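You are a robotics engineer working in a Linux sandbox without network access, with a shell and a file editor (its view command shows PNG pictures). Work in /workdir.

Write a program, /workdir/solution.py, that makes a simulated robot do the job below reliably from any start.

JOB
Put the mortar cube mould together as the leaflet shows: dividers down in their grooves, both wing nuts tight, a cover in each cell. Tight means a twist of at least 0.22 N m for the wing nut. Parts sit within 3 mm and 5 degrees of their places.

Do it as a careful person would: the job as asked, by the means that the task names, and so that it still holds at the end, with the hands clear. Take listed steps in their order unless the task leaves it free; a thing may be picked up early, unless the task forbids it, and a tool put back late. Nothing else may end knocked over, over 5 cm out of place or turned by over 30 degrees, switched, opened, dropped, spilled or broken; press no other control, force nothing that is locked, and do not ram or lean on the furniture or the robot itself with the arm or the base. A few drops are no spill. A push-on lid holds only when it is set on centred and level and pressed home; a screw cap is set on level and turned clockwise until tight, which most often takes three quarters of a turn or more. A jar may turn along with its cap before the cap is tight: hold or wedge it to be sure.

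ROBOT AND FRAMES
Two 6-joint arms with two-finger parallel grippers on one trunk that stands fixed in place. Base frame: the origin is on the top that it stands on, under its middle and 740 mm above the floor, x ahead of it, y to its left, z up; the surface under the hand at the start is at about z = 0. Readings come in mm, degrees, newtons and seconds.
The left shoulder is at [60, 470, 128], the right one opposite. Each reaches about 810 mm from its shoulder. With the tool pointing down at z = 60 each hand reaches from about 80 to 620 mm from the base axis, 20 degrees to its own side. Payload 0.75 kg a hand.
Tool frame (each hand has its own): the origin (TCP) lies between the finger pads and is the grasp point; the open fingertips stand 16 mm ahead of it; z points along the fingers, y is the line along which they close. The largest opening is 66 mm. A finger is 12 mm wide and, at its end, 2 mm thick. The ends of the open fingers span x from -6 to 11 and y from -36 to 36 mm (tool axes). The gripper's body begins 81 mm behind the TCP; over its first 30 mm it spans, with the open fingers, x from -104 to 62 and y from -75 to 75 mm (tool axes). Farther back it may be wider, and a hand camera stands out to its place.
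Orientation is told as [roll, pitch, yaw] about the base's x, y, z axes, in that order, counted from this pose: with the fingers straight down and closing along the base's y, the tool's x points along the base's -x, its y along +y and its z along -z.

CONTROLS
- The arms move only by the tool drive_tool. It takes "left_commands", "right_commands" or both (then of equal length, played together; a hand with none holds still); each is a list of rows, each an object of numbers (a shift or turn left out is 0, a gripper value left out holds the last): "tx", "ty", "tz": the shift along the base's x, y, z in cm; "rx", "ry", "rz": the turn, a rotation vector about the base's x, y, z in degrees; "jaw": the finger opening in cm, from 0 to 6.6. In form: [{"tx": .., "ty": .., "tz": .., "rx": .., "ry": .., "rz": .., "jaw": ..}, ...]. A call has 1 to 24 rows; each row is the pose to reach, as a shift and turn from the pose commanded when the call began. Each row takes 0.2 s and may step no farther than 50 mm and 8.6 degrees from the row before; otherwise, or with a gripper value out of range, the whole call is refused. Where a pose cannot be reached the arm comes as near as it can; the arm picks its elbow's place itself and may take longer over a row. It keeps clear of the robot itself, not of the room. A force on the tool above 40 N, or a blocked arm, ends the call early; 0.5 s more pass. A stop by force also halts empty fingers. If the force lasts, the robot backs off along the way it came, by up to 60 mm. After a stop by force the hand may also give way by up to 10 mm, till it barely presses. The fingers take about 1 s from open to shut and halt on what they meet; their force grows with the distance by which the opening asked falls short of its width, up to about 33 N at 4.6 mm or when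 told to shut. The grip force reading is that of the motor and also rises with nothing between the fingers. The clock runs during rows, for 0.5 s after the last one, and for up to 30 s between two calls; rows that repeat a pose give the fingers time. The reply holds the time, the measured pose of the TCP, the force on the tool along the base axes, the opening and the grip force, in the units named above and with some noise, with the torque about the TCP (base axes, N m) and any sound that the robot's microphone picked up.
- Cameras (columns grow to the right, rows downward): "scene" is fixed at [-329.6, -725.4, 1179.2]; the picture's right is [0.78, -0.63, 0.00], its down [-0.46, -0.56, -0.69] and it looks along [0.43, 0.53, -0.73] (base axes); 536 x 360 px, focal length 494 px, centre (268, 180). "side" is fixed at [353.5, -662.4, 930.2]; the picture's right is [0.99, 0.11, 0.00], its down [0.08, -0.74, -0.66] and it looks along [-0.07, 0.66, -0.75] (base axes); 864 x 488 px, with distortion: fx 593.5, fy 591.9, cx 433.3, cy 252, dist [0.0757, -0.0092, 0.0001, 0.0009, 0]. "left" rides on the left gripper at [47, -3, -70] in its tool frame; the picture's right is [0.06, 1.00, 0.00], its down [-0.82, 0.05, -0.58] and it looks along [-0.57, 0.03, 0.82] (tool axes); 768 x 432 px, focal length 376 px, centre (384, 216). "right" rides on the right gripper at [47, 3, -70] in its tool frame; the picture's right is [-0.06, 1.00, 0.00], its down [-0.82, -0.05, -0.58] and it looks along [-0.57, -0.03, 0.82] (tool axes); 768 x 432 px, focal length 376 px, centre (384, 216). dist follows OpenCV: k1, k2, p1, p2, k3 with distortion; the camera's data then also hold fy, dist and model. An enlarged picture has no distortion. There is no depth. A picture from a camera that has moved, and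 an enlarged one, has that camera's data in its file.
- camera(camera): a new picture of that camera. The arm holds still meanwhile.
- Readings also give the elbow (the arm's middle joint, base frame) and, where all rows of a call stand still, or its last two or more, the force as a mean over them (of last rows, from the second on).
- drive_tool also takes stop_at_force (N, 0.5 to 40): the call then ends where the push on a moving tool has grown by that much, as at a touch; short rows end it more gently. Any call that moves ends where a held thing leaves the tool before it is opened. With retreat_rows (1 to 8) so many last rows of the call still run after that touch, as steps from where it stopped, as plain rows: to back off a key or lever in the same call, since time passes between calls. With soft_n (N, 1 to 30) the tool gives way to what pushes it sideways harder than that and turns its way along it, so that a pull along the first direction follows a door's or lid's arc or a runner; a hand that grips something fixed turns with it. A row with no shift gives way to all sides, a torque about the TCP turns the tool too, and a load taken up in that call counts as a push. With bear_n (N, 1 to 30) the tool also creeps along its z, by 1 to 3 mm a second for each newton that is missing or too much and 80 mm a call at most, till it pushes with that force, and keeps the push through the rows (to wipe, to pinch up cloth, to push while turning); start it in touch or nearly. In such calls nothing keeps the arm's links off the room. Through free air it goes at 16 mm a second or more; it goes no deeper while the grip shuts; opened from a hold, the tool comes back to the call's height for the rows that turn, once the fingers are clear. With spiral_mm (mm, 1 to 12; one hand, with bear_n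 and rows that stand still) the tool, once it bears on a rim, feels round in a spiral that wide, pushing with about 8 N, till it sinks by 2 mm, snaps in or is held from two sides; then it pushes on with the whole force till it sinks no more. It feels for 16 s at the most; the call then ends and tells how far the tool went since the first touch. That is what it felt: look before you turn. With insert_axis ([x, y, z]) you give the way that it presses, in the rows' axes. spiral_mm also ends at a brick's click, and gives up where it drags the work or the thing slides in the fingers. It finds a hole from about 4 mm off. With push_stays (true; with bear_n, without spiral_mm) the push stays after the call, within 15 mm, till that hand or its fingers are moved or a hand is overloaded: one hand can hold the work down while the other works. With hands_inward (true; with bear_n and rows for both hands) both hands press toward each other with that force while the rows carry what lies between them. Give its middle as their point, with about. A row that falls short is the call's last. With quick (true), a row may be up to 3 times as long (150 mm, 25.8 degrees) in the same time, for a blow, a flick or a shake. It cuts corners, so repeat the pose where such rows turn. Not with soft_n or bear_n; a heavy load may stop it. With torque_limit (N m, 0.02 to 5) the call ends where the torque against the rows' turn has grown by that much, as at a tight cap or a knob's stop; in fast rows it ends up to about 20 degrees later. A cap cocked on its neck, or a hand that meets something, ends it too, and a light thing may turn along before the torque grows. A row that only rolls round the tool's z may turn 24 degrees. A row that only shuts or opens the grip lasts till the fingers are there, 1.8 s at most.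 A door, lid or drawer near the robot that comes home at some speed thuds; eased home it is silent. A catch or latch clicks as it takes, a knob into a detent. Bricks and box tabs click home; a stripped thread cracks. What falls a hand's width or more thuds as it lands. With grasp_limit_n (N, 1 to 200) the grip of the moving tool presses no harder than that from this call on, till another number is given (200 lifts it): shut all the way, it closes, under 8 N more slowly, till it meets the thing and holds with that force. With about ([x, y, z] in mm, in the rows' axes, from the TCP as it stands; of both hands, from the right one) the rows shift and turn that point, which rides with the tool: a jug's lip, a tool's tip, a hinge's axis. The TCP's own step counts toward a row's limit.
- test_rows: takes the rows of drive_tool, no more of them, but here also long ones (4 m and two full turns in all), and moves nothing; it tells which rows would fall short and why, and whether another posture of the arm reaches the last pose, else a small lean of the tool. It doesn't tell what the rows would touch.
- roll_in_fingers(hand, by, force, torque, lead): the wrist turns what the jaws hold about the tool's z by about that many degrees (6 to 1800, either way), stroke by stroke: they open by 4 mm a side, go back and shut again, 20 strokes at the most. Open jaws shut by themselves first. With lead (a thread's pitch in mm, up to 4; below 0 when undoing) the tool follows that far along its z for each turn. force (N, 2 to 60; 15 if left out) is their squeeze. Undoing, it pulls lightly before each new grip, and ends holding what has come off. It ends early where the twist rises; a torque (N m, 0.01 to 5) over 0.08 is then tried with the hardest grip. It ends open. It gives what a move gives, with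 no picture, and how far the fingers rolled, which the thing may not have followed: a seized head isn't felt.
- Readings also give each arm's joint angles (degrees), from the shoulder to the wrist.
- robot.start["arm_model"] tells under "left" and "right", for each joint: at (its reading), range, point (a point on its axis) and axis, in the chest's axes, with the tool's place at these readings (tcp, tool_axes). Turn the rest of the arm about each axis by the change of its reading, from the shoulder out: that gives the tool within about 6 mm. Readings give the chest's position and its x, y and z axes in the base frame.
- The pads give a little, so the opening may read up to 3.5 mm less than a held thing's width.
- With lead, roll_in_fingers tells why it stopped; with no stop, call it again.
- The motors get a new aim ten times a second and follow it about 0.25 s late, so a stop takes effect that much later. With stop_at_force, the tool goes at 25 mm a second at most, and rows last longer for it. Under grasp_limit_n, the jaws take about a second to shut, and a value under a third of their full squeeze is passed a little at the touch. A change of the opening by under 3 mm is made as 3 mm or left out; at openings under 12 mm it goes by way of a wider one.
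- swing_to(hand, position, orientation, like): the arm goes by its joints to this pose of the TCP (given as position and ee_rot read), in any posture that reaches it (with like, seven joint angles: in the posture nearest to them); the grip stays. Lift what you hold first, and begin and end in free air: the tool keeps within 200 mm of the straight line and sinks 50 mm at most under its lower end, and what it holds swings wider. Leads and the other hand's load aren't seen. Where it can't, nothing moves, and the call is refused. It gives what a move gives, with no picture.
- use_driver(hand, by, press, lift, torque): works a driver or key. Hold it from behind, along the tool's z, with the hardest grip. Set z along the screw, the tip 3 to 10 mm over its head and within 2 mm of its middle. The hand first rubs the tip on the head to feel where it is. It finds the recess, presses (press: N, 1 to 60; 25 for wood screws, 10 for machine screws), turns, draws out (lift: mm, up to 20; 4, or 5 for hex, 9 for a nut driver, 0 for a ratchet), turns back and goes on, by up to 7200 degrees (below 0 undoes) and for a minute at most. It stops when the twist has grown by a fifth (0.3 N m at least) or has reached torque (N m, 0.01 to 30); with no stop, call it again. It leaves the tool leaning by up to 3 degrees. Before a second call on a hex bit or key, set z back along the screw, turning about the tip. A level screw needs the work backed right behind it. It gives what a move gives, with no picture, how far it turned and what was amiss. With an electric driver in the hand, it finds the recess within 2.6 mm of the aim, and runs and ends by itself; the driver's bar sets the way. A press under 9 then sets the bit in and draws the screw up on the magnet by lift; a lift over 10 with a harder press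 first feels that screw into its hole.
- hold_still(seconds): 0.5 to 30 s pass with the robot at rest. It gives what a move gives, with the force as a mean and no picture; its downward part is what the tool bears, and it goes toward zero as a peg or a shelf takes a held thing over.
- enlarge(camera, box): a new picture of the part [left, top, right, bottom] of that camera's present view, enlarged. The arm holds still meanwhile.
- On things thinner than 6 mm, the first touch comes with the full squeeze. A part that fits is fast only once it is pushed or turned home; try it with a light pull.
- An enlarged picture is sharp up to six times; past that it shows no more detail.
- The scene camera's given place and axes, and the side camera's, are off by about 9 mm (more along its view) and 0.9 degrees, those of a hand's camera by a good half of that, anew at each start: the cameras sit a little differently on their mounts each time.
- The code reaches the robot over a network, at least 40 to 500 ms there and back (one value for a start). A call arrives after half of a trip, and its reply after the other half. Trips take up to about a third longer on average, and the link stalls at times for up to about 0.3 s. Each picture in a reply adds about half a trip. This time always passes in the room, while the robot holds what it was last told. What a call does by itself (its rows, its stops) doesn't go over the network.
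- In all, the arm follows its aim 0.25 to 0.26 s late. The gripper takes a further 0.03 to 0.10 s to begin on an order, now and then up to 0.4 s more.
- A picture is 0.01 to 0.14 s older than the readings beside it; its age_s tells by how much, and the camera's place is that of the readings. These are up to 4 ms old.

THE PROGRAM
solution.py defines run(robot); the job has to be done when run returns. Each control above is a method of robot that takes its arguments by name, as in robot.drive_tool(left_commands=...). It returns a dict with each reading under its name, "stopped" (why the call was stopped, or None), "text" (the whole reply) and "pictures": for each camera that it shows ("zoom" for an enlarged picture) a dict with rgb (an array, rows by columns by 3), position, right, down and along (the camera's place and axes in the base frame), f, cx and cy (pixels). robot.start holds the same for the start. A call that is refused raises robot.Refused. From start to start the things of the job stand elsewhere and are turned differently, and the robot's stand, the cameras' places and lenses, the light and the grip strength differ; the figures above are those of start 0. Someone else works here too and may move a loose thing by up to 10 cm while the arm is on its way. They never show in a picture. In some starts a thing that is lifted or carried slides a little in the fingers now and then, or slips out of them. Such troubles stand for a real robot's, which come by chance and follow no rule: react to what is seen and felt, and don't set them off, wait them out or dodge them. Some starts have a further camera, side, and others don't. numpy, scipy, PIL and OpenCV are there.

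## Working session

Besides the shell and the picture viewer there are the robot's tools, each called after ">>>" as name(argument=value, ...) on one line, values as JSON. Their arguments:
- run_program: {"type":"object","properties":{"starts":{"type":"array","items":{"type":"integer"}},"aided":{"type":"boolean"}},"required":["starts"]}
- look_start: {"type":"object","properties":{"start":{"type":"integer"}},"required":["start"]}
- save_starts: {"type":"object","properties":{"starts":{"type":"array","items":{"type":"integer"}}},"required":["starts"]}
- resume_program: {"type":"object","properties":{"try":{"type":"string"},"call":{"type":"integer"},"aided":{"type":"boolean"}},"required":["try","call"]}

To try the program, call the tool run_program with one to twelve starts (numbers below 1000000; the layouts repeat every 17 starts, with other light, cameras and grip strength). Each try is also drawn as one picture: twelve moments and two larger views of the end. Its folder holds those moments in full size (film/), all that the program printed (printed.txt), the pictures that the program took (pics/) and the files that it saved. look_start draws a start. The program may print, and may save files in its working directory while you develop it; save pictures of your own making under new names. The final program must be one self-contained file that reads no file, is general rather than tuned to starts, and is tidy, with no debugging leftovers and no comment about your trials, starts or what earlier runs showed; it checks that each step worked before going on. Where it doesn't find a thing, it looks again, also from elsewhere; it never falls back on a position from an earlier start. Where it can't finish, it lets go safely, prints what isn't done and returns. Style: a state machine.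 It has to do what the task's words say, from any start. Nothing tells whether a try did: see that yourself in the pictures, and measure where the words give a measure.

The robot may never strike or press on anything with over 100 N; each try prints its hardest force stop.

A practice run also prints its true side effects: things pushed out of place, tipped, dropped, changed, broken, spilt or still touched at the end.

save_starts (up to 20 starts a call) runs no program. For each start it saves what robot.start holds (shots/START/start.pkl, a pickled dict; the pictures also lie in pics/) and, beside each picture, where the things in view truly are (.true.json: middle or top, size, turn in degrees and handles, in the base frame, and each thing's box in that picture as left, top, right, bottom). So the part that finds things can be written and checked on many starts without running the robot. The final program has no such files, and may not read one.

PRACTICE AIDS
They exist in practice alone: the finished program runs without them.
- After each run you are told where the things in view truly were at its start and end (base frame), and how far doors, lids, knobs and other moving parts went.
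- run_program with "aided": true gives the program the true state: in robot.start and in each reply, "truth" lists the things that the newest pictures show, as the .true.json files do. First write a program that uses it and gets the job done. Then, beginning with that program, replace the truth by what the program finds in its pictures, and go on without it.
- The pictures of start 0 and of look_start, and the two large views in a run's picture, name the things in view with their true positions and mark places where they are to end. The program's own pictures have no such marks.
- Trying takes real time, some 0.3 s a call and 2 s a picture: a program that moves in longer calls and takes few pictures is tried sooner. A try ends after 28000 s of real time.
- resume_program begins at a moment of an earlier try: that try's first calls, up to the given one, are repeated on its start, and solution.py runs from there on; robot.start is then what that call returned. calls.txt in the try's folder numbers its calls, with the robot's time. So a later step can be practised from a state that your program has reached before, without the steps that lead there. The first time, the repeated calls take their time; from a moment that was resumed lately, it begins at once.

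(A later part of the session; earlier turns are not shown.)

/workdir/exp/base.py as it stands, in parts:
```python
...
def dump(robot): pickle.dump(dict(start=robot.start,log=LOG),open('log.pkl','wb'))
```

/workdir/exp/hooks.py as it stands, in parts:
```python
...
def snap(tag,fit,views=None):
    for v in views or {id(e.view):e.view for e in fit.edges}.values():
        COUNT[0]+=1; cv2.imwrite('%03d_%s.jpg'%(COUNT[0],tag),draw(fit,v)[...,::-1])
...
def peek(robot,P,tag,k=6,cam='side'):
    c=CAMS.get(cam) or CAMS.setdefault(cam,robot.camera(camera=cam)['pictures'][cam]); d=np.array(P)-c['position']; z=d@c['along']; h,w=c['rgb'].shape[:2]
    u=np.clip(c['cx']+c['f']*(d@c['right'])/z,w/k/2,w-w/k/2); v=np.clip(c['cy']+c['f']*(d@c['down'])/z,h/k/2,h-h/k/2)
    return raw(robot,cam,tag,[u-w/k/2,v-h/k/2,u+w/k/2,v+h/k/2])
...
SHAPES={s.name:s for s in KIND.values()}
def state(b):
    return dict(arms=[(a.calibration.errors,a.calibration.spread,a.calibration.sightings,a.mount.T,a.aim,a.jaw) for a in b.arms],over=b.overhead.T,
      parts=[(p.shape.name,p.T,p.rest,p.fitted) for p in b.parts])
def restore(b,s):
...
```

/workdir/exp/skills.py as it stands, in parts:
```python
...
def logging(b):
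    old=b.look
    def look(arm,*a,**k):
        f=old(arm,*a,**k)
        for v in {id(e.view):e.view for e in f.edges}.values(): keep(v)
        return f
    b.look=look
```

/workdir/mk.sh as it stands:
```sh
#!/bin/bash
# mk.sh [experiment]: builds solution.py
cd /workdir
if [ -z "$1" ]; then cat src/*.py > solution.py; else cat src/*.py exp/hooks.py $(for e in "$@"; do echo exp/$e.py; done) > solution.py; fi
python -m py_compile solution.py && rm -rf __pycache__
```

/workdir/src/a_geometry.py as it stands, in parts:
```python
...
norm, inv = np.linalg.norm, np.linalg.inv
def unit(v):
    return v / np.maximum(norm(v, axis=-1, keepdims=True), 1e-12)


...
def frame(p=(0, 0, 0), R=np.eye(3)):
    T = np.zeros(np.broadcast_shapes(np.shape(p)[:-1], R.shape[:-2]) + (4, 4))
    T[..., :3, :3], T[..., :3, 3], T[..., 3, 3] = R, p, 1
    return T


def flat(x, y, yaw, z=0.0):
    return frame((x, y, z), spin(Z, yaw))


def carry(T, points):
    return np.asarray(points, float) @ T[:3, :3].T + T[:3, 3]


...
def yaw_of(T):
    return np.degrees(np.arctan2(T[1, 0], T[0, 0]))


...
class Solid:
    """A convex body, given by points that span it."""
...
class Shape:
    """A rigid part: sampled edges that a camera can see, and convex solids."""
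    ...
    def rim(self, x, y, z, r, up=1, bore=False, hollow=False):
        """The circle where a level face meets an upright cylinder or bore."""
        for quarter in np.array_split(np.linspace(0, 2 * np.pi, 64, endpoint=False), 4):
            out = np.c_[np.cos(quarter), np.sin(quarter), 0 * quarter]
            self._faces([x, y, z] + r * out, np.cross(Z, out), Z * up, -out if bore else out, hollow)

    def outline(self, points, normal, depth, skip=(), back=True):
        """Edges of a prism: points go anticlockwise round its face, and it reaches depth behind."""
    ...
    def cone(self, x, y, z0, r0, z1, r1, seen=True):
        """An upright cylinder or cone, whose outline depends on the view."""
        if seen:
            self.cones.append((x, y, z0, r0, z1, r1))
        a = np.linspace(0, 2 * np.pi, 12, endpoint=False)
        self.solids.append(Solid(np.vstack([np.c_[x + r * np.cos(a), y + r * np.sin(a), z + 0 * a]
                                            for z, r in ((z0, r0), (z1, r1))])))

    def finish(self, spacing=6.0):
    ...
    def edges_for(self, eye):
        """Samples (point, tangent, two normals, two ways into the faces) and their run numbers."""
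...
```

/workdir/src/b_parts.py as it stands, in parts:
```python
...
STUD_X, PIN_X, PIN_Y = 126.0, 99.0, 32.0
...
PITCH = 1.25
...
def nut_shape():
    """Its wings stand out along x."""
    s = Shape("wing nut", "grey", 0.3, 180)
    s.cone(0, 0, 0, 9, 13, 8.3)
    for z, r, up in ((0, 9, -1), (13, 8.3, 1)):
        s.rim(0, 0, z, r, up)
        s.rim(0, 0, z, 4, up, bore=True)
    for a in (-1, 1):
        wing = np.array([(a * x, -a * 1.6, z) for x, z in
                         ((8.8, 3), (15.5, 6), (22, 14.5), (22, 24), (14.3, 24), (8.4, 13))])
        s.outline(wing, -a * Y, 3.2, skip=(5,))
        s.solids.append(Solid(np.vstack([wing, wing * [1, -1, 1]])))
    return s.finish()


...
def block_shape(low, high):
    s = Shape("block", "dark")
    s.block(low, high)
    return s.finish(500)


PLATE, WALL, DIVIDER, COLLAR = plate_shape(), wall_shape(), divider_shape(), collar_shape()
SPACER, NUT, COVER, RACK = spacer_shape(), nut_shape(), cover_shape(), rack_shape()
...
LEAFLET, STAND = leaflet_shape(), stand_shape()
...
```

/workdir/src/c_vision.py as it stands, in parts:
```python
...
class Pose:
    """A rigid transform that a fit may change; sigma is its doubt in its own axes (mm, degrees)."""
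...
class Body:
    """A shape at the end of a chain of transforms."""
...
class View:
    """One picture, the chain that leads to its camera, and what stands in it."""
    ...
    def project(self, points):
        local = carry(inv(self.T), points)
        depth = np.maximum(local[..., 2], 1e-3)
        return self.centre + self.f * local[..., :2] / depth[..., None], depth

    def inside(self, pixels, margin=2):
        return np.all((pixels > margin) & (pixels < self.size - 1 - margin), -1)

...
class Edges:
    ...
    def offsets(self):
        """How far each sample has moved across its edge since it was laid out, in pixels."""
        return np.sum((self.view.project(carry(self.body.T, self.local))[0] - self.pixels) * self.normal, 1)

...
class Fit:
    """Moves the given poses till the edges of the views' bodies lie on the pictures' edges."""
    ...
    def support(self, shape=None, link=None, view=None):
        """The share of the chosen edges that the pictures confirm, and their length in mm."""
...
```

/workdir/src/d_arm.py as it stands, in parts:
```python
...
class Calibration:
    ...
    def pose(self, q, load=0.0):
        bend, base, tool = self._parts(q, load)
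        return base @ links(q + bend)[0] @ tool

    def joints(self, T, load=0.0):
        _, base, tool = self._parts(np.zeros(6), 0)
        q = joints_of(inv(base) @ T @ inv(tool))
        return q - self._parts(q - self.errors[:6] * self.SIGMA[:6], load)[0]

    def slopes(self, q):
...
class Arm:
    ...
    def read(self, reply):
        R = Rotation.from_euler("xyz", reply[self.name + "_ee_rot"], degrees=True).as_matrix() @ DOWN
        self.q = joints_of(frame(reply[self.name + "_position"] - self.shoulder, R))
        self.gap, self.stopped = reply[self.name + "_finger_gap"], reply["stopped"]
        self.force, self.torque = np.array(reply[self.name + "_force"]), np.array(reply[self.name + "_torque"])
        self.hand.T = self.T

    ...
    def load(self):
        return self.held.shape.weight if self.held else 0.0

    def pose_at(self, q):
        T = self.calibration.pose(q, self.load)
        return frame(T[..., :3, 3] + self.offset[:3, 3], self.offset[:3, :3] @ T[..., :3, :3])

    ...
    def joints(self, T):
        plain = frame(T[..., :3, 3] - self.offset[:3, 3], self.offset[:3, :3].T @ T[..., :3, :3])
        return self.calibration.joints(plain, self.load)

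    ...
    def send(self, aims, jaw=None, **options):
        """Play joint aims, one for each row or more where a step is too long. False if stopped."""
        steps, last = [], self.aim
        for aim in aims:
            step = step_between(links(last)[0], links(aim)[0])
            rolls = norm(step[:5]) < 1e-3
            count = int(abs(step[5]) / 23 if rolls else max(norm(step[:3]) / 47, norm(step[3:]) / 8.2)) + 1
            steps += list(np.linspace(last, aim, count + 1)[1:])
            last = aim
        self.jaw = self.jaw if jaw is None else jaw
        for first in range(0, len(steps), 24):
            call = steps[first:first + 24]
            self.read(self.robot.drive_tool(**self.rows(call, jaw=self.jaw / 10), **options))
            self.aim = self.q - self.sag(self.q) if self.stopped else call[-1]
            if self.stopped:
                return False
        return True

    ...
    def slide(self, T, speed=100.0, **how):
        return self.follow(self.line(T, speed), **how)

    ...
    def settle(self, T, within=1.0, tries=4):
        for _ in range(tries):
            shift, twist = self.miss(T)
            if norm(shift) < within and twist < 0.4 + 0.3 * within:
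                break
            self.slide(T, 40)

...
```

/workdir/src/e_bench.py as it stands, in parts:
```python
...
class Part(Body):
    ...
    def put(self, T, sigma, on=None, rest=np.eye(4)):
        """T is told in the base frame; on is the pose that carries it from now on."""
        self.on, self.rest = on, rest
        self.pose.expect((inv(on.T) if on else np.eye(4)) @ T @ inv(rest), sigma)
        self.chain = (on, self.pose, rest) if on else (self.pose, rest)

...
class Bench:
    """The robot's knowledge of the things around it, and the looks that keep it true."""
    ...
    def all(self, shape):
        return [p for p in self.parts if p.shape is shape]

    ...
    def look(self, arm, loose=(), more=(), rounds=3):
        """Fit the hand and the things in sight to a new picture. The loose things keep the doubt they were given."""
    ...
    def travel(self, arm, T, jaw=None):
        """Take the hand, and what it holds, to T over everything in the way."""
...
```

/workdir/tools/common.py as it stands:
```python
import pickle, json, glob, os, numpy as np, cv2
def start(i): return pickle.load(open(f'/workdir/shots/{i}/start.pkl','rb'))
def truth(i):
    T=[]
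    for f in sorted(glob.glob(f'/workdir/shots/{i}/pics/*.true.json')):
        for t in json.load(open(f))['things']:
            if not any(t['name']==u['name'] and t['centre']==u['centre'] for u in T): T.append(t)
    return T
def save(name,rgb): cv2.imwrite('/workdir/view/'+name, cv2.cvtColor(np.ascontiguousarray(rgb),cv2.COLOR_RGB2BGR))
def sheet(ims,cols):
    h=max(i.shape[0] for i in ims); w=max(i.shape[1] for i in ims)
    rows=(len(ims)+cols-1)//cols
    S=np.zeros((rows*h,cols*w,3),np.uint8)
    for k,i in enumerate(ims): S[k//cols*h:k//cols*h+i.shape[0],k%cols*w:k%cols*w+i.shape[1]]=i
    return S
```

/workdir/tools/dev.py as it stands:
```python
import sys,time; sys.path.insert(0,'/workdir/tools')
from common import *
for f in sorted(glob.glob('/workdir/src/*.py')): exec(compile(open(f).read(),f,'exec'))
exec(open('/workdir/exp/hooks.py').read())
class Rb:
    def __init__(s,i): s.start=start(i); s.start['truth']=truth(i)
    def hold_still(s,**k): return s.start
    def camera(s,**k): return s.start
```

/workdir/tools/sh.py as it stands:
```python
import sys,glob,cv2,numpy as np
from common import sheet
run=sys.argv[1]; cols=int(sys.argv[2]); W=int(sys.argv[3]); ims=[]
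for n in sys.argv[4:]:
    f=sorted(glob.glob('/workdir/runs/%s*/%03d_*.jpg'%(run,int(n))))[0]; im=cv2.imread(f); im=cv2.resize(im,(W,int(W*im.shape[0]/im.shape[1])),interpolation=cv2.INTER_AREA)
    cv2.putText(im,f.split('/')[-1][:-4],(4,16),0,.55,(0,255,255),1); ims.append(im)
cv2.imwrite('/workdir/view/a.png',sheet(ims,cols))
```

View /workdir/view/a.png

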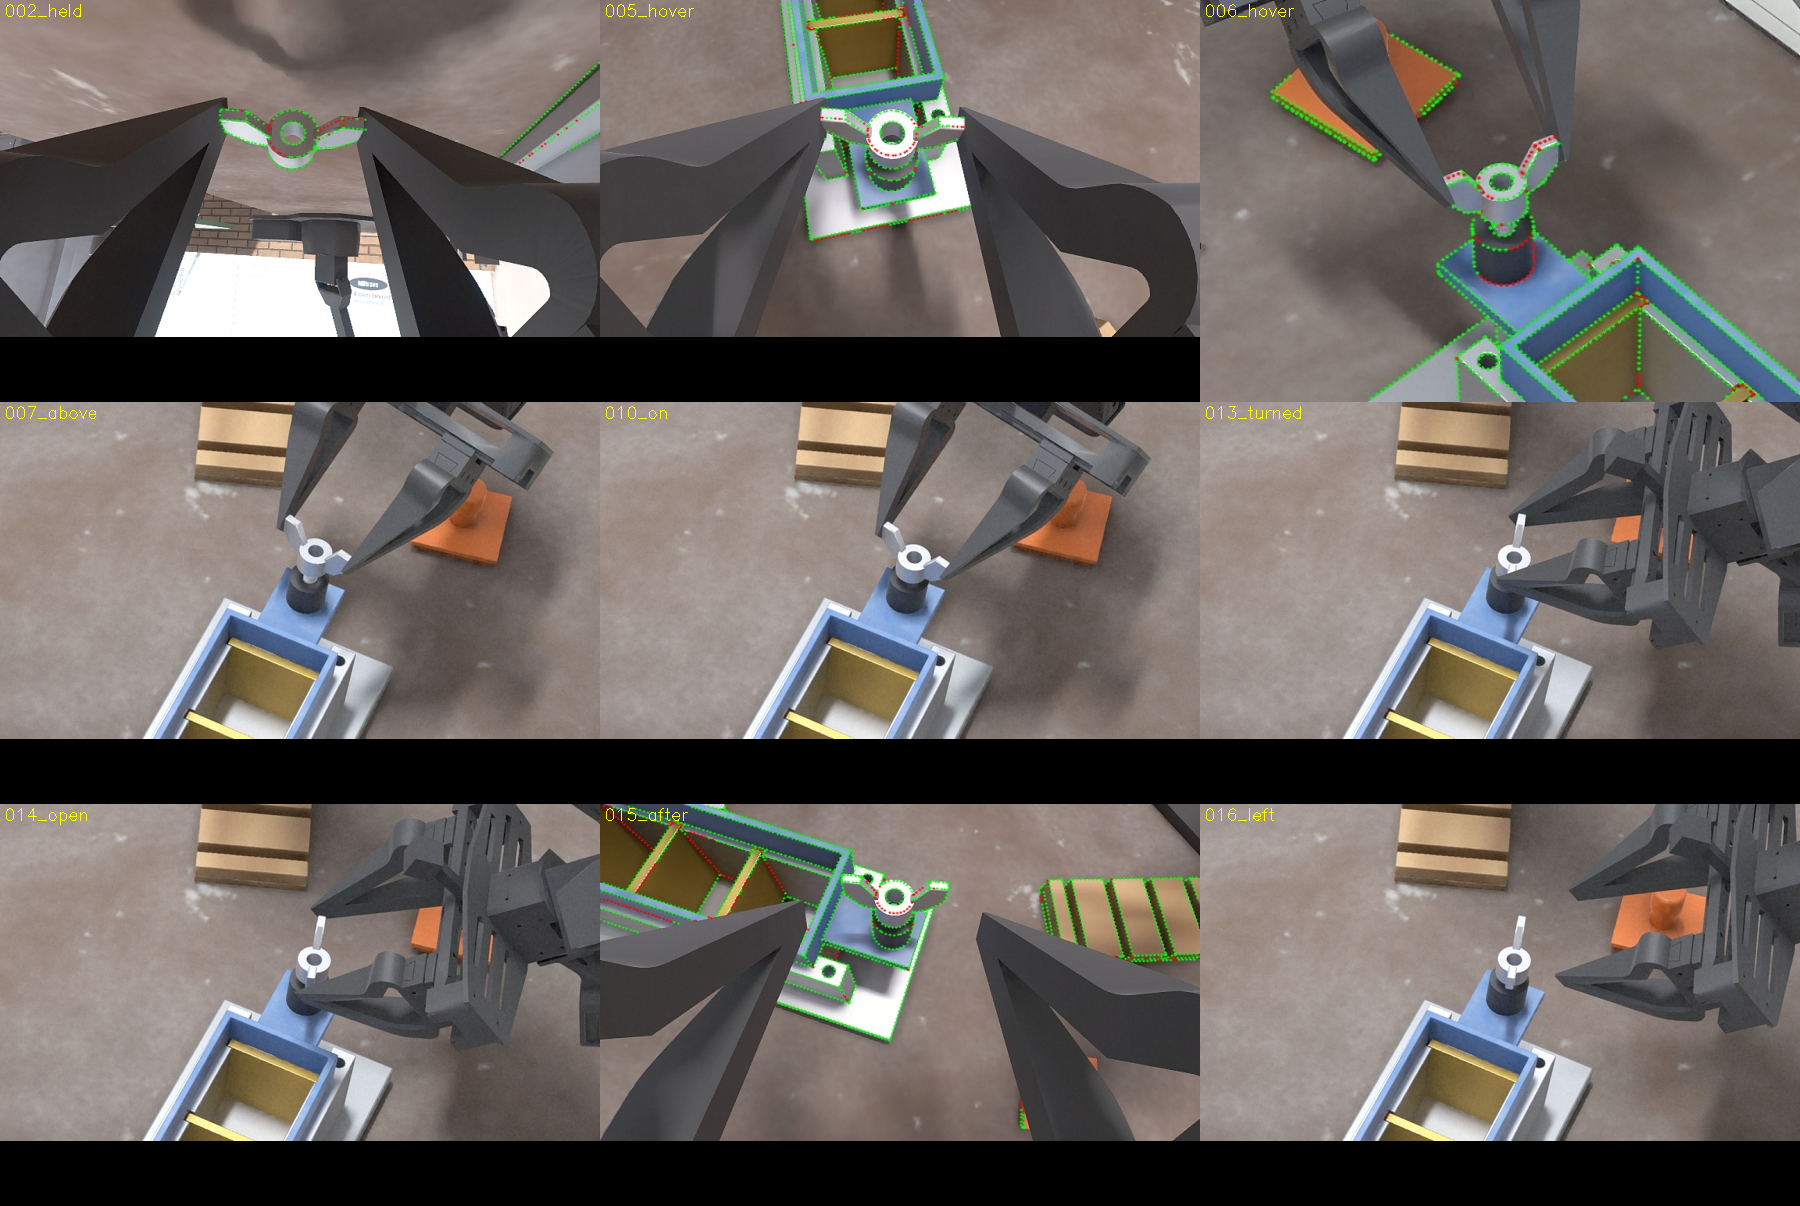

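```bash
cd /workdir/tools; cat shapes_dev.py | head -60; cat t7.py; python - <<'E'
import cv2,numpy as np
from common import sheet
ims=[]
for n,box in (('002_held',(260,110,500,240)),('005_hover',(260,110,500,240)),('015_after',(290,70,530,200)),('001_pre',(260,60,500,190))):
    im=cv2.imread('/workdir/runs/019_start2/%s.jpg'%n); x0,y0,x1,y1=box
    ims.append(cv2.resize(im[y0:y1,x0:x1],None,fx=3.7,fy=3.7,interpolation=cv2.INTER_CUBIC))
cv2.imwrite('/workdir/view/a.png',sheet(ims,2))
E
```

```text
DIM=dict(px=145,py=55,pt=12.4,studx=126,studr=3.95,pinx=99,piny=32,pinr=2.8,pinh=23.5,pintop=27,pintr=1.2,studtop=97,studtr=3.1,
 wl=108,wt=6.95,wh=50,wholex=99,wholer=3.4,gw=3.6,gd=3.9,g1=28,g2=84,
 dt=2.8,dw=28.3,dh=50,
 cl=141,cw=33.4,cx=89.5,ci=29.5,cix=85.6,ch=19.8,lw=18,lt=5.8,chx=126,chr=4.7,
 sr=11,si=4.3,sh=20,
 vw=26.7,vz0=6.8,vz1=9.7,vp=23.3,kr=10.2,kn=8.5,kz=24,kt=40,
 nr=9,nh=13,ni=4,nt=1.6,na=3,nbx=15.5,nbz=6,ncz=14.5,nw=22,ntop=24,ndx=14.3,nez=13,nrt=8.3,
 rl=70,rw=34.9,rb=5.5,rt=15.5,rp=36.001,rs=4,
 fx0=9,fx1=-0.7,fz0=16,fz1=16,fy0=0.0,fy1=0.0,fix=-23.17,fiy=6.14,fox=18.4,foy=21.5,ftx=9.13,fty=1.87)
def shapes(d):
    class D: pass
    D.__dict__; d=type('D',(),d); S={}
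    s=Shape('grey'); s.box((-d.px,-d.py,0),(d.px,d.py,d.pt))
    for a in (-1,1):
        s.cone(a*d.studx,0,d.pt,d.studr,d.studtop-2,d.studr); s.rim(a*d.studx,0,d.studtop,d.studtr)
        for b in (-1,1):
            s.cone(a*d.pinx,b*d.piny,d.pt,d.pinr,d.pinh,d.pinr); s.cone(a*d.pinx,b*d.piny,d.pinh,d.pinr,d.pintop,d.pintr); s.rim(a*d.pinx,b*d.piny,d.pintop,d.pintr); s.rim(a*d.pinx,b*d.piny,d.pt,d.pinr,hollow=True)
    S['mould plate']=s.finish()
    s=Shape('grey'); pts=[(-d.wl,-d.wt),(d.wl,-d.wt),(d.wl,d.wt)]; G=(d.g2,d.g1,-d.g1,-d.g2)
    for g in G: pts+=[(g+d.gw,d.wt),(g+d.gw,d.wt-d.gd),(g-d.gw,d.wt-d.gd),(g-d.gw,d.wt)]
    pts+=[(-d.wl,d.wt)]
    s.outline([(-x,-y,d.wh) for x,y in pts],Z,d.wh); s.block((-d.wl,d.gd-d.wt,0),(d.wl,d.wt,d.wh))
    e=[d.wl]+[g+k*d.gw for g in G for k in (1,-1)]+[-d.wl]
    for a,b in zip(e[::2],e[1::2]): s.block((b,-d.wt,0),(a,0,d.wh))
    for a in (-1,1): s.rim(a*d.wholex,0,d.wh,d.wholer,bore=True)
    S['mould wall']=s.finish()
    s=Shape('brass'); s.box((-d.dt,-d.dw,0),(d.dt,d.dw,d.dh)); S['divider']=s.finish()
    s=Shape('blue'); s.outline([(-d.cx,-d.cw,d.ch),(d.cx,-d.cw,d.ch),(d.cx,d.cw,d.ch),(-d.cx,d.cw,d.ch)],Z,d.ch)
    s.outline([(-d.cix,-d.ci,d.ch),(-d.cix,d.ci,d.ch),(d.cix,d.ci,d.ch),(d.cix,-d.ci,d.ch)],Z,d.ch)
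    for a in (-1,1):
        s.block((-d.cx,a*d.ci,0),(d.cx,a*d.cw,d.ch)); s.block((a*d.cix,-d.cw,0),(a*d.cx,d.cw,d.ch))
        s.box((a*d.cx,-a*d.lw,0),(a*d.cl,a*d.lw,d.lt),skip=(3,)); s.rim(a*d.chx,0,d.lt,d.chr,bore=True); s.edge((a*d.cx,-d.lw,d.lt),(a*d.cx,d.lw,d.lt),Z,a*X,True)
    S['filling collar']=s.finish()
    s=Shape('dark'); s.cone(0,0,0,d.sr,d.sh,d.sr); s.rim(0,0,d.sh,d.sr); s.rim(0,0,0,d.sr,-1); s.rim(0,0,d.sh,d.si,bore=True); S['spacer']=s.finish()
    s=Shape('orange'); s.box((-d.vw,-d.vw,d.vz0),(d.vw,d.vw,d.vz1)); s.box((-d.vp,-d.vp,0),(d.vp,d.vp,d.vz0))
    s.cone(0,0,d.vz1,d.kn,d.kz-3,d.kn); s.cone(0,0,d.kz,d.kr,d.kt-2,d.kr); s.rim(0,0,d.kt-.7,d.kr-.7); s.rim(0,0,d.vz1,d.kn,hollow=True); S['cell cover']=s.finish()
    s=Shape('grey'); s.cone(0,0,0,d.nr,d.nh,d.nrt); s.rim(0,0,0,d.nr,-1); s.rim(0,0,d.nh,d.nrt); s.rim(0,0,0,d.ni,-1,bore=True); s.rim(0,0,d.nh,d.ni,bore=True)
    for a in (-1,1):
        w=[(a*x,-a*d.nt,z) for x,z in ((8.8,d.na),(d.nbx,d.nbz),(d.nw,d.ncz),(d.nw,d.ntop),(d.ndx,d.ntop),(8.4,d.nez))]
        s.outline(w,-a*Y,2*d.nt,skip=(5,)); s.solids.append(Solid(np.vstack([w,np.array(w)*[1,-1,1]])))
    S['wing nut']=s.finish()
    s=Shape('wood'); s.box((-d.rl,-d.rw,0),(d.rl,d.rw,d.rb)); e=[-d.rl]+[g*d.rp+k*d.rs for g in (-1.5,-.5,.5,1.5) for k in (-1,1)]+[d.rl]
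    for a,b in zip(e[::2],e[1::2]): s.box((a,-d.rw,d.rb),(b,d.rw,d.rt),back=False)
    S['rack']=s.finish()
    for a in (-1,1):
        s=Shape('dark'); m=np.array([1,a,1])
        A,B,C,E,F=(np.array(p)*m for p in ((d.fx0,d.fy0,d.fz0),(d.fx1,d.fy1,d.fz1),(d.fix,d.fiy,-45),(d.ftx,d.fty,16),(d.fox,d.foy,-30)))
        s.edge(A,B,-a*Y,Z); s.edge(B,C,-a*Y,-X); s.edge(E,E+(F-E)*.8,X,a*Y+.3*Z)
        s.solids.append(Solid(np.array([A,B,C,E,F,B+a*Y,(d.fix,a*32,-45),(17,a*2,-45),(17,a*32,-45)])))
        s.block((-20,a*4,-75),(19,a*45,-39))
        S['finger%d'%a]=s.finish()
    return S
from dev import *
exec(open('/workdir/exp/base.py').read()); exec(open('/workdir/exp/kin.py').read())
def joints(q,sd):
    q=np.radians(q); c,s=np.cos,np.sin
    Rz=lambda a:np.array([[c(a),-s(a),0],[s(a),c(a),0],[0,0,1]]); Ry=lambda a:np.array([[c(a),0,s(a)],[0,1,0],[-s(a),0,c(a)]])
    o=np.array([60,470*sd,128.]); A=Rz(q[0])@Ry(q[1]); e=o+A@[59.57,0,300.04]; B=A@Ry(q[2]); w=e+B@[0,0,300]; C=B@Rz(q[3]); Rr=C@Ry(q[4])@Rz(q[5])
    return np.array([o,o,e,w,w,w]),np.array([Z,A[:,1],A[:,1],B[:,2],C[:,1],Rr[:,2]]),Rr
L=pickle.load(open('/workdir/runs/007_start2/log.pkl','rb'))
h,sd='left',1
ims=[]
for name in('far','near'):
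  rows=[]
  for l in L:
    if l['tag'].startswith(name):
        r=l['r']; q=jq(r,h); p=np.array(r[h+'_position']); q2=ik(p,rpy(r[h+'_ee_rot']),sd); O,A,Rr=joints(q,sd)
        tau=np.cross(A,O[3]-O)@np.array(r[h+"_force"])/1000+A@r[h+"_torque"]
        rows.append((l['tag'],r['time_s'],(q+q2)/2-l['q'][h],tau))
  im=np.full((400,1500,3),255,np.uint8)
  E=np.array([r[2] for r in rows]); T=np.array([r[3] for r in rows])
  for j in range(6):
    s=np.abs(T[:,j]).max(); cv2.putText(im,'%.2f'%s,(250*j+10,20),0,.5,(0,0,0))
    cv2.line(im,(250*j+125,0),(250*j+125,400),(200,200,200)); cv2.line(im,(0,200),(1500,200),(200,200,200))
    for r in rows: cv2.circle(im,(int(250*j+125+r[2][j]*80),int(200-r[3][j]/s*180)),2,(0,0,255) if 'stair' in r[0] else (255,0,0) if 'hold' in r[0] or 'zero' in r[0] else (0,160,0),-1)
  ims.append(im)
  for r in rows:
    if name=='near' and 'stair' not in r[0]: print(r[0].ljust(12),r[1],r[2],r[3])
cv2.imwrite('/workdir/view/a.png',np.vstack(ims))
```

View /workdir/view/a.png

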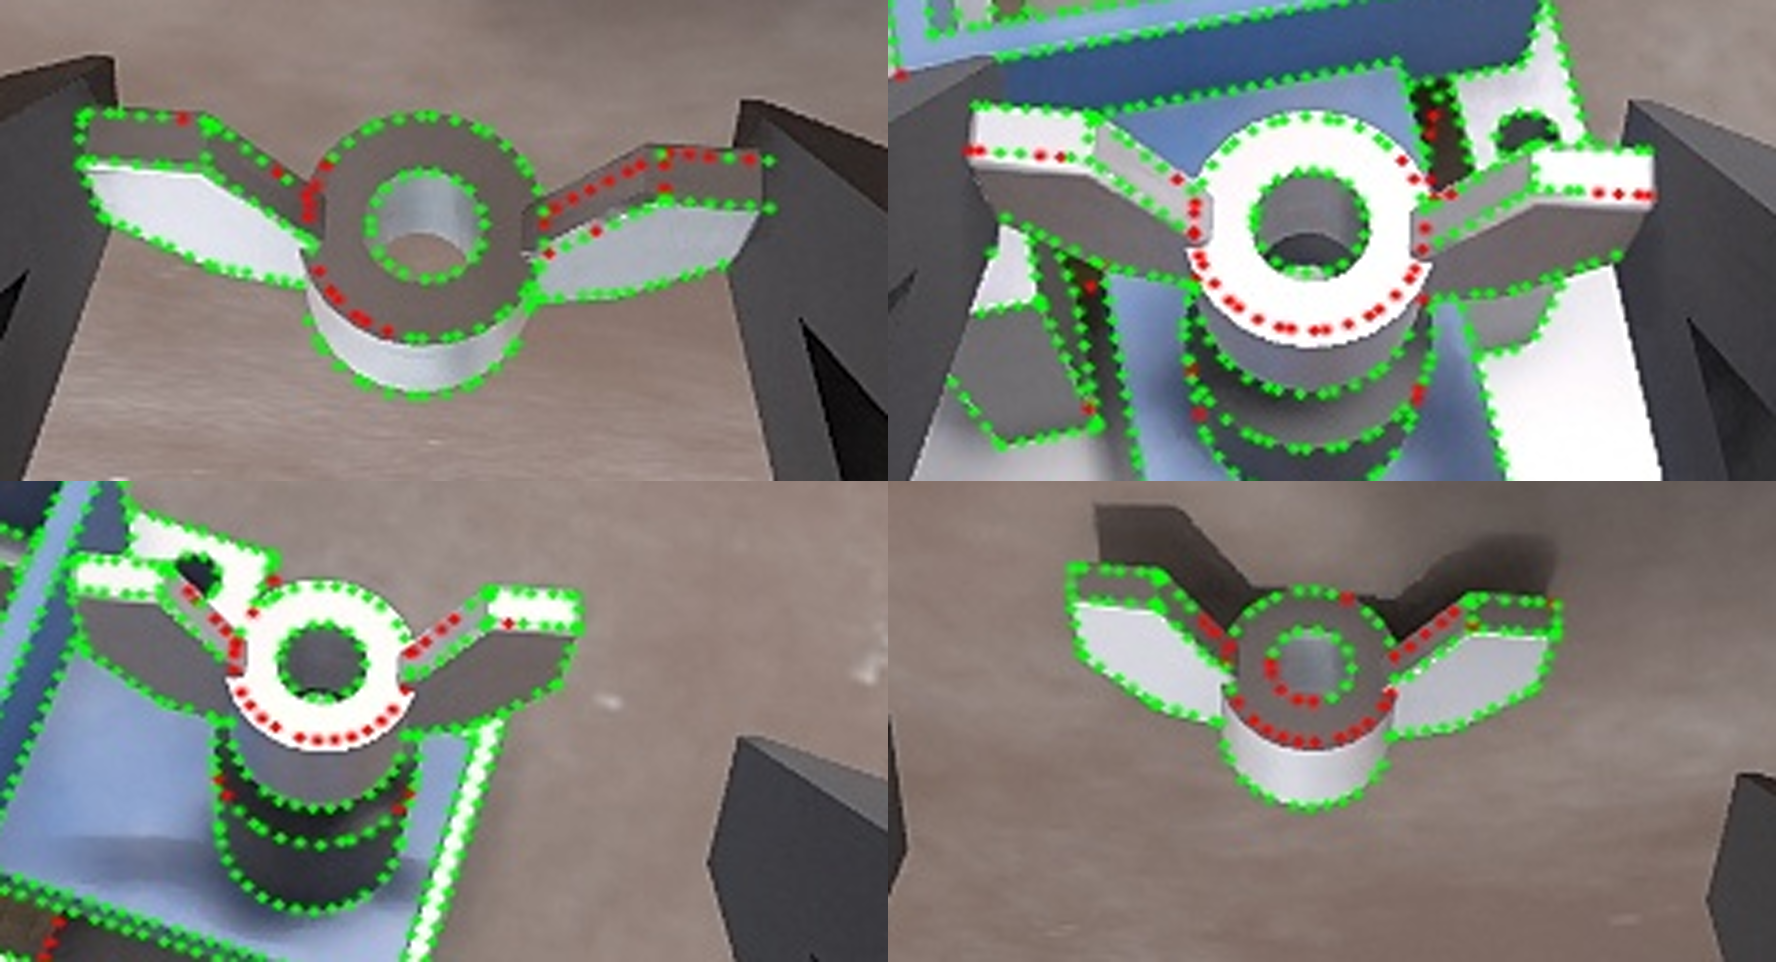

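```bash
cd /workdir/tools; cat > t9.py <<'E'
from dev import *
L=pickle.load(open('/workdir/runs/019_start2/log.pkl','rb'))
ALL={**SHAPES,'finger':None}
def nut(d):
    s = Shape("wing nut", "grey", 0.3, 180)
    s.cone(0, 0, 0, d['r'], d['h'], d['r'])
    for z, up in ((0, -1), (d['h'], 1)):
        s.rim(0, 0, z, d['r'], up); s.rim(0, 0, z, d['i'], up, bore=True)
    for a in (-1, 1):
        wing = np.array([(a * x, -a * d['t'], z) for x, z in ((d['r']-.2, d['a']), (d['bx'], d['bz']), (d['w'], d['cz']), (d['w2'], d['top']), (d['dx'], d['top']), (d['ex'], d['h']))])
        s.outline(wing, -a * Y, 2*d['t'], skip=(5,)); s.solids.append(Solid(np.vstack([wing, wing * [1, -1, 1]])))
    return s.finish()
d=dict(r=9,h=12,i=4,t=1.9,a=3,bx=15.5,bz=6,w=22,w2=22,cz=14.5,top=24,dx=14.3,ex=7.8)
items=[]
for l in L:
    v=View(l['pic'],l['T'])
    for n,T in l['bodies']:
        if n=='wing nut':
            px,depth=v.project(T[:3,3])
            if v.inside(px) and depth<200: items.append((v,T))
print(len(items))
for it in range(5):
    keys=list(d); H=np.eye(len(keys))/1.0; g=np.zeros(len(keys)); S=nut(d); sup=[]
    for k,(v,T) in enumerate(items):
        p=Pose(T,(.5,1)); v.bodies=[Body(S,p)]; f=Fit([v],[p],3,spacing=3); items[k]=(v,p.T); e=f.edges[0]; sup.append(f.support()[0])
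        eye=carry(inv(p.T),v.T[:3,3]); base=S.edges_for(eye)[0][e.index,0]; J=[]
        for key in keys:
            s2=nut({**d,key:d[key]+1e-4}).edges_for(eye)[0]
            J.append(np.sum((v.project(carry(p.T,s2[e.index,0]))[0]-v.project(carry(p.T,base))[0])*e.normal,1)/1e-4 if len(s2)==len(S.edges_for(eye)[0]) else np.zeros(len(e)))
        J=np.array(J).T; Jp=e.slopes({p:slice(0,6)},6)
        miss=e.found-e.offsets()[:,None]; like=e.strength*np.exp(-.5*(miss/2.5)**2); j=like.argmax(1); r=miss[np.arange(len(e)),j]; w=like.max(1)
        A=np.c_[J,Jp]; Hh=(A.T*w)@A; gg=(A.T*w)@r; n=len(keys); K=Hh[:n,n:]@inv(Hh[n:,n:]+np.eye(6)*[30,30,30,3,3,3])
        H+=Hh[:n,:n]-K@Hh[n:,:n]; g+=gg[:n]-K@gg[n:]
    H[keys.index('top'),keys.index('top')]+=1e4
    for key,s in zip(keys,np.linalg.solve(H,g)): d[key]+=s
    print(np.array(sup),{k:round(float(v),2) for k,v in d.items()})
E
OMP_NUM_THREADS=1 python t9.py
```

```text
7
[0.87 0.85 0.86 0.87 0.87 0.84 0.89] {'r': 9.05, 'h': 12.35, 'i': 4.24, 't': 2.11, 'a': 3.16, 'bx': 15.16, 'bz': 5.76, 'w': 21.84, 'w2': 21.79, 'cz': 14.55, 'top': 24.0, 'dx': 14.13, 'ex': 7.55}
[0.93 0.96 0.96 0.96 0.97 0.93 0.94] {'r': 9.06, 'h': 12.35, 'i': 4.25, 't': 2.12, 'a': 3.05, 'bx': 15.04, 'bz': 5.71, 'w': 21.85, 'w2': 21.79, 'cz': 14.55, 'top': 24.0, 'dx': 14.11, 'ex': 7.48}
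[0.93 0.96 0.96 0.96 0.97 0.93 0.93] {'r': 9.06, 'h': 12.35, 'i': 4.25, 't': 2.11, 'a': 2.99, 'bx': 15.04, 'bz': 5.72, 'w': 21.85, 'w2': 21.79, 'cz': 14.53, 'top': 24.0, 'dx': 14.1, 'ex': 7.46}
[0.93 0.96 0.96 0.96 0.97 0.93 0.93] {'r': 9.06, 'h': 12.35, 'i': 4.25, 't': 2.11, 'a': 2.94, 'bx': 15.06, 'bz': 5.73, 'w': 21.86, 'w2': 21.79, 'cz': 14.52, 'top': 24.0, 'dx': 14.1, 'ex': 7.47}
[0.93 0.96 0.95 0.96 0.97 0.93 0.93] {'r': 9.06, 'h': 12.36, 'i': 4.25, 't': 2.11, 'a': 2.93, 'bx': 15.12, 'bz': 5.75, 'w': 21.86, 'w2': 21.79, 'cz': 14.54, 'top': 24.0, 'dx': 14.1, 'ex': 7.47}
```

```bash
cd /workdir; python - <<'E'
s=open('src/b_parts.py').read()
old=s[s.index("    s.cone(0, 0, 0, 9, 13, 8.3)"):s.index("        s.solids.append(Solid(np.vstack([wing")]
new='''    s.cone(0, 0, 0, 9.05, 12.35, 9.05)
    for z, up in ((0, -1), (12.35, 1)):
        s.rim(0, 0, z, 9.05, up)
        s.rim(0, 0, z, 4.25, up, bore=True)
    for a in (-1, 1):
        wing = np.array([(a * x, -a * 2.1, z) for x, z in
                         ((8.85, 3), (15.1, 5.75), (21.85, 14.5), (21.8, 24), (14.1, 24), (7.5, 12.35))])
        s.outline(wing, -a * Y, 4.2, skip=(5,))
'''
open('src/b_parts.py','w').write(s.replace(old,new))
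E
cat > exp/e11.py <<'E'
def tru(b,tag,P,pic=False):
    r=b.robot.camera(camera='side'); print('   TRUTH',tag,[{k:v for k,v in t.items() if k not in('box','name','size')} for t in r['truth'] if t['name']=='wing nut' and norm(np.array(t['centre'][:2])-P[:2])<60])
    if pic: peek(b.robot,P+Z*10,tag)
def wrench(arm,nut,axis,roll,lift=0):
    R=np.c_[np.cross(unit(np.cross(axis,X)),axis),unit(np.cross(axis,X)),axis]
    q=arm.joints(frame(nut.T[:3,3]+Z*(17+lift)-8*axis,R)); q[5]=roll; return q
def free_roll(arm,nut,axis,near):
    rolls=np.arange(near-90,near+90,2.); q=np.tile(wrench(arm,nut,axis,0),(len(rolls),1)); q[:,5]=rolls
    return rolls[np.argmin(np.abs(arm.pose_at(q)[:,:3,1]@nut.T[:3,0]))]
def twist(arm): return arm.torque@arm.T[:3,2]
def run(robot):
    b=Bench(robot); restore(b,pickle.load(open('/workdir/runs/019_start2/state.pkl','rb'))); logging(b)
    b.fixtures+=[Body(LEAFLET,flat(540,100,0)),Body(block_shape((150,-1000,0),(560,-322,60)),np.eye(4))]
    plate=b.all(PLATE)[0]; nut=[p for p in b.all(NUT) if p.fitted][0]; arm=b.arms[0]; axis=-Z; P=nut.T[:3,3]; z=96.7
    nut.put(plate.T@flat(STUD_X,0,yaw_of(inv(plate.T)@nut.T),z),(.3,.3,.5,0,0,3),plate.pose)
    b.travel(arm,arm.pose_at(wrench(arm,nut,axis,-60,30)),29)
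    for k in range(14):
        f=b.look(arm,[nut]); snap('look',f); start=free_roll(arm,nut,axis,-70); z=nut.T[2,3]
        print(k,'nut',nut.pose.T[:3,3],'%.0f'%yaw_of(nut.T),np.array(f.support(link=nut.pose)),'start',start); tru(b,'',P)
        if z<90.8: break
        T=arm.pose_at(wrench(arm,nut,axis,start+15,20)); arm.slide(T,60); arm.settle(T,1.2,2)
        T=arm.pose_at(wrench(arm,nut,axis,start+15)); arm.slide(T,60); print('  in',*arm.miss(T),arm.force)
        if k==0: tru(b,'in',P,True)
        q=arm.q.copy(); end=min(start+235,165); n=int((end-q[5])/(8 if k<2 else 20))+1
        aims=[arm.aim+np.eye(6)[5]*a for a in np.linspace(0,end-q[5],n+1)[1:]]
        ok=arm.send(aims,torque_limit=.3); print('  rolled',ok,arm.stopped,arm.q-q,'%.2f'%twist(arm),arm.force)
        if k==0: tru(b,'rolled',P,True)
        if not ok: break
        turned=arm.q[5]-start-55
        arm.send([arm.aim-np.eye(6)[5]*20]); arm.slide(arm.pose_at(wrench(arm,nut,axis,arm.q[5],28)),100)
        nut.put(plate.T@flat(STUD_X,0,yaw_of(inv(plate.T)@nut.T)-turned,z-turned/360*PITCH),(.3,.3,.5,0,0,15),plate.pose)
        arm.send([arm.aim+np.eye(6)[5]*(start+turned-180-arm.q[5])])
    pickle.dump(state(b),open('state.pkl','wb')); pickle.dump(LOG,open('log.pkl','wb'))
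E
./mk.sh skills e11
```

```text
(no output)
```

>>> resume_program(try="019_start2", call=393, aided=true)

```text
start 2: the program crashed; ended at 678 s after 22 calls; force stops 0; side effects: none; picture: runs/020_start2/film.png
truly, at the start (base frame, mm): mould plate middle [345.0, 42.0, 49.0], turned 88.0 degrees; mould wall middle [493.0, 240.0, 25.0], turned -100.0 degrees; mould wall middle [475.0, -25.0, 25.0], turned 87.0 degrees; divider middle [231.0, 402.0, 31.0], turned -71.0 degrees; divider middle [243.0, 368.0, 31.0], turned -71.0 degrees; divider middle [255.0, 334.0, 31.0], turned -71.0 degrees; divider middle [267.0, 300.0, 31.0], turned -71.0 degrees; filling collar middle [391.0, -209.0, 10.0], turned 169.0 degrees; spacer middle [230.0, 215.0, 10.0], turned 120.0 degrees; spacer middle [186.0, -112.0, 10.0], turned -54.0 degrees; cell cover middle [403.0, 310.0, 20.0], turned 8.0 degrees; cell cover middle [269.0, 485.0, 20.0], turned -111.0 degrees; cell cover middle [448.0, 521.0, 20.0], turned -17.0 degrees; wing nut middle [242.0, -32.0, 9.0], turned -150.0 degrees; wing nut middle [189.0, 114.0, 9.0], turned 159.0 degrees; pier brick middle [438.0, -359.0, 17.0], turned 93.0 degrees
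truly, at the end (base frame, mm): mould plate middle [345.0, 42.0, 49.0], turned 88.0 degrees; mould wall middle [313.0, 43.0, 39.0], turned 88.0 degrees; mould wall middle [377.0, 41.0, 39.0], turned -92.0 degrees; divider middle [348.0, 126.0, 39.0], turned -92.0 degrees; divider middle [346.0, 70.0, 39.0], turned -92.0 degrees; divider middle [344.0, 14.0, 39.0], turned 88.0 degrees; divider middle [343.0, -42.0, 39.0], turned 88.0 degrees; filling collar middle [345.0, 43.0, 74.0], turned 89.0 degrees; spacer middle [348.0, 168.0, 80.0], turned 149.0 degrees; spacer middle [341.0, -84.0, 80.0], turned -90.0 degrees; cell cover middle [403.0, 310.0, 20.0], turned 8.0 degrees; cell cover middle [269.0, 485.0, 20.0], turned -111.0 degrees; cell cover middle [448.0, 521.0, 20.0], turned -17.0 degrees; wing nut middle [242.0, -32.0, 9.0], turned -150.0 degrees; wing nut middle [349.0, 168.0, 108.0], turned 102.0 degrees; keystone middle [474.0, -780.0, 36.0], turned -95.0 degrees
0 nut [126.05   0.02  96.55] -76 [  0.91 225.58] start -152.0
   TRUTH  [{'centre': [349.0, 168.0, 108.0], 'yaw': -77.0, 'tilt': 0, 'foot_top_z': [96.0, 120.0]}]
  in [ 0.47 -0.34 -0.62] 0.23993116802715553 [ 0.8 -1.4 -0.6]
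   TRUTH in [{'centre': [349.0, 168.0, 108.0], 'yaw': -77.0, 'tilt': 0, 'foot_top_z': [96.0, 120.0]}]
  rolled True None [ -0.26  -0.03   0.01  -0.15  -0.11 218.95] -0.06 [-1.9 -0.5 -2.2]
   TRUTH rolled [{'centre': [349.0, 168.0, 108.0], 'yaw': 102.0, 'tilt': 0, 'foot_top_z': [96.0, 120.0]}]
Traceback (most recent call last):
  File "solution.py", line 1405, in run
    arm.send([arm.aim+np.eye(6)[5]*(start+turned-180-arm.q[5])])
    ~~~~~~~~^^^^^^^^^^^^^^^^^^^^^^^^^^^^^^^^^^^^^^^^^^^^^^^^^^^^
  File "solution.py", line 856, in send
    self.read(self.robot.drive_tool(**self.rows(call, jaw=self.jaw / 10), **options))
              ~~~~~~~~~~~~~~~~~~~~~^^^^^^^^^^^^^^^^^^^^^^^^^^^^^^^^^^^^^^^^^^^^^^^^^
Refused: row 1 steps farther than a row can; nothing moved
```

```bash
cd /workdir; python - <<'E'
s=open('src/d_arm.py').read()
s=s.replace('''            rolls = norm(step[:5]) < 1e-3
            count = int(abs(step[5]) / 23 if rolls else max(norm(step[:3]) / 47, norm(step[3:]) / 8.2)) + 1
''','''            count = int(max(norm(step[:3]) / 47, norm(step[3:]) / 8.2)) + 1
''')
open('src/d_arm.py','w').write(s)
s=open('exp/e11.py').read()
s=s.replace("(8 if k<2 else 20)","8").replace("arm.send([arm.aim+np.eye(6)[5]*(start+turned-180-arm.q[5])])","arm.send(np.linspace(arm.aim,arm.aim+np.eye(6)[5]*(start+turned-180-arm.q[5]),30)[1:])").replace("if k==0: tru","if k<0: tru").replace("z<90.8","z<90.9")
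open('exp/e11.py','w').write(s)
E
./mk.sh skills e11
```

```text
(no output)
```

>>> resume_program(try="019_start2", call=393, aided=true)

```text
start 2: the program ran to its end; ended at 929 s after 129 calls; force stops 0; side effects: none; picture: runs/021_start2/film.png
truly, at the start (base frame, mm): mould plate middle [345.0, 42.0, 49.0], turned 88.0 degrees; mould wall middle [493.0, 240.0, 25.0], turned -100.0 degrees; mould wall middle [475.0, -25.0, 25.0], turned 87.0 degrees; divider middle [231.0, 402.0, 31.0], turned -71.0 degrees; divider middle [243.0, 368.0, 31.0], turned -71.0 degrees; divider middle [255.0, 334.0, 31.0], turned -71.0 degrees; divider middle [267.0, 300.0, 31.0], turned -71.0 degrees; filling collar middle [391.0, -209.0, 10.0], turned 169.0 degrees; spacer middle [230.0, 215.0, 10.0], turned 120.0 degrees; spacer middle [186.0, -112.0, 10.0], turned -54.0 degrees; cell cover middle [403.0, 310.0, 20.0], turned 8.0 degrees; cell cover middle [269.0, 485.0, 20.0], turned -111.0 degrees; cell cover middle [448.0, 521.0, 20.0], turned -17.0 degrees; wing nut middle [242.0, -32.0, 9.0], turned -150.0 degrees; wing nut middle [189.0, 114.0, 9.0], turned 159.0 degrees; pier brick middle [438.0, -359.0, 17.0], turned 93.0 degrees
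truly, at the end (base frame, mm): mould plate middle [345.0, 42.0, 49.0], turned 88.0 degrees; mould wall middle [313.0, 43.0, 39.0], turned 88.0 degrees; mould wall middle [377.0, 41.0, 39.0], turned -92.0 degrees; divider middle [348.0, 126.0, 39.0], turned -92.0 degrees; divider middle [346.0, 70.0, 39.0], turned -92.0 degrees; divider middle [344.0, 14.0, 39.0], turned 88.0 degrees; divider middle [343.0, -42.0, 39.0], turned 88.0 degrees; filling collar middle [345.0, 43.0, 76.0], turned 89.0 degrees; spacer middle [348.0, 168.0, 79.0], turned 148.0 degrees; spacer middle [341.0, -83.0, 84.0], turned -90.0 degrees; cell cover middle [403.0, 310.0, 20.0], turned 8.0 degrees; cell cover middle [269.0, 485.0, 20.0], turned -111.0 degrees; cell cover middle [448.0, 521.0, 20.0], turned -17.0 degrees; wing nut middle [242.0, -32.0, 9.0], turned -150.0 degrees; wing nut middle [349.0, 168.0, 101.0], turned 69.0 degrees; keystone middle [474.0, -780.0, 36.0], turned -95.0 degrees
_top_z': [95.0, 119.0]}]
  in [-0.97  1.47 -1.13] 0.2603684232393824 [ 3.8 -4.1  0.5]
  rolled True None [ -0.24  -0.09   0.23  -0.17  -0.22 219.29] -0.10 [ 3.8 -6.8  2.8]
4 nut [126.01   0.07  95.09] -87 [  0.94 198.32] start -142.0
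   TRUTH  [{'centre': [349.0, 168.0, 106.0], 'yaw': -87.0, 'tilt': 0, 'foot_top_z': [94.0, 118.0]}]
  in [-1.09  1.11 -2.51] 0.4792575403393134 [ 2.2 -2.4  0.3]
  rolled True None [ -0.19   0.02   0.04  -0.37  -0.08 219.3 ] -0.14 [ 2.6 -4.8  1.6]
5 nut [125.97   0.12  94.56] 88 [  0.94 201.84] start -136.0
   TRUTH  [{'centre': [349.0, 168.0, 105.0], 'yaw': 88.0, 'tilt': 0, 'foot_top_z': [93.0, 117.0]}]
  in [ 0.35 -1.4  -2.13] 0.19211959338144893 [ 0.1  0.6 -0.4]
  rolled True None [ -0.29   0.11  -0.33  -0.19   0.02 218.97] -0.14 [ 0.8 -3.3  0. ]
6 nut [125.94   0.16  93.91] -98 [  0.93 194.86] start -132.0
   TRUTH  [{'centre': [349.0, 168.0, 105.0], 'yaw': -98.0, 'tilt': 0, 'foot_top_z': [93.0, 117.0]}]
  in [-0.33 -0.46 -0.97] 0.21665193000105978 [ 0.5 -1.2 -0.3]
  rolled True None [ -0.34  -0.03   0.06  -0.04  -0.14 218.99] -0.12 [ 3.9 -5.5  3.2]
7 nut [125.94   0.1   93.27] 80 [  0.94 198.66] start -128.0
   TRUTH  [{'centre': [349.0, 168.0, 104.0], 'yaw': 80.0, 'tilt': 0, 'foot_top_z': [92.0, 116.0]}]
  in [ 0.65 -0.1   0.47] 0.20637715580369673 [ 3.4 -3.3  1.8]
  rolled True None [ -0.18  -0.04   0.03  -0.09   0.01 219.18] -0.10 [ 0.1 -1.6 -0.3]
8 nut [125.95   0.15  92.67] -103 [  0.93 194.29] start -126.0
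   TRUTH  [{'centre': [349.0, 168.0, 103.0], 'yaw': -103.0, 'tilt': 0, 'foot_top_z': [91.0, 115.0]}]
  in [ 0.23  0.11 -0.21] 0.09540347489035322 [ 1.5 -1.3 -0.1]
  rolled True None [ -0.23  -0.04   0.07  -0.06   0.03 219.23] -0.10 [ 1.  -2.5 -0.3]
9 nut [125.91   0.2   91.96] 73 [  0.93 195.66] start -122.0
   TRUTH  [{'centre': [349.0, 168.0, 103.0], 'yaw': 73.0, 'tilt': 0, 'foot_top_z': [91.0, 115.0]}]
  in [ 0.34 -0.02 -1.69] 0.13935309938441784 [ 2.6 -2.8  1.3]
  rolled True None [ -0.23  -0.06   0.08  -0.13   0.   219.55] -0.06 [ 0.8 -3.7  1.3]
10 nut [125.9    0.19  91.34] -110 [  0.93 198.52] start -118.0
   TRUTH  [{'centre': [349.0, 168.0, 102.0], 'yaw': -110.0, 'tilt': 0, 'foot_top_z': [90.0, 114.0]}]
  in [ 1.33 -0.82 -0.71] 0.2209500487509298 [-3.5  5.2 -3.2]
  rolled True None [ -0.12  -0.06  -0.15  -0.07   0.24 218.87] -0.17 [-3.3  3.4 -1.3]
11 nut [125.95   0.12  90.52] 69 [  0.94 196.77] start -118.0
   TRUTH  [{'centre': [349.0, 168.0, 101.0], 'yaw': 69.0, 'tilt': 0, 'foot_top_z': [89.0, 113.0]}]
```

```bash
cd /workdir/tools; head -20 ../runs/021_start2/printed.txt; python sh.py 021 2 900 1 6 11 12
```

```text
0 nut [126.11   0.02  96.74] -77 [  0.91 224.31] start -152.0
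   TRUTH  [{'centre': [349.0, 168.0, 108.0], 'yaw': -77.0, 'tilt': 0, 'foot_top_z': [96.0, 120.0]}]
  in [ 0.08  0.18 -0.97] 0.16185787368693713 [ 2.1 -0.9 -0.3]
  rolled True None [ -0.3   -0.08   0.12  -0.23  -0.34 219.43] -0.02 [ 2.3 -4.7 -0.3]
1 nut [126.1   -0.03  96.4 ] 102 [  0.94 203.57] start -152.0
   TRUTH  [{'centre': [349.0, 168.0, 108.0], 'yaw': 102.0, 'tilt': 0, 'foot_top_z': [96.0, 120.0]}]
  in [ 0.88  0.25 -1.66] 0.24959023402400068 [-5.1  6.1 -4.1]
  rolled True None [ -0.25  -0.03   0.01  -0.07  -0.32 219.14] -0.09 [-1.4 -0.6 -1.1]
2 nut [126.01   0.05  95.99] -78 [  0.94 194.68] start -150.0
   TRUTH  [{'centre': [349.0, 168.0, 107.0], 'yaw': -78.0, 'tilt': 0, 'foot_top_z': [95.0, 119.0]}]
  in [-0.85 -0.36 -3.55] 0.4361028225957717 [ 2.4 -2.2 -0.2]
  rolled True None [ -0.3   -0.     0.11  -0.31  -0.32 219.54] -0.06 [-1.6 -0.8 -3. ]
3 nut [126.     0.01  95.67] 97 [  0.93 201.59] start -146.0
   TRUTH  [{'centre': [349.0, 168.0, 107.0], 'yaw': 97.0, 'tilt': 0, 'foot_top_z': [95.0, 119.0]}]
  in [-0.97  1.47 -1.13] 0.2603684232393824 [ 3.8 -4.1  0.5]
  rolled True None [ -0.24  -0.09   0.23  -0.17  -0.22 219.29] -0.10 [ 3.8 -6.8  2.8]
4 nut [126.01   0.07  95.09] -87 [  0.94 198.32] start -142.0
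   TRUTH  [{'centre': [349.0, 168.0, 106.0], 'yaw': -87.0, 'tilt': 0, 'foot_top_z': [94.0, 118.0]}]
  in [-1.09  1.11 -2.51] 0.4792575403393134 [ 2.2 -2.4  0.3]
  rolled True None [ -0.19   0.02   0.04  -0.37  -0.08 219.3 ] -0.14 [ 2.6 -4.8  1.6]
```

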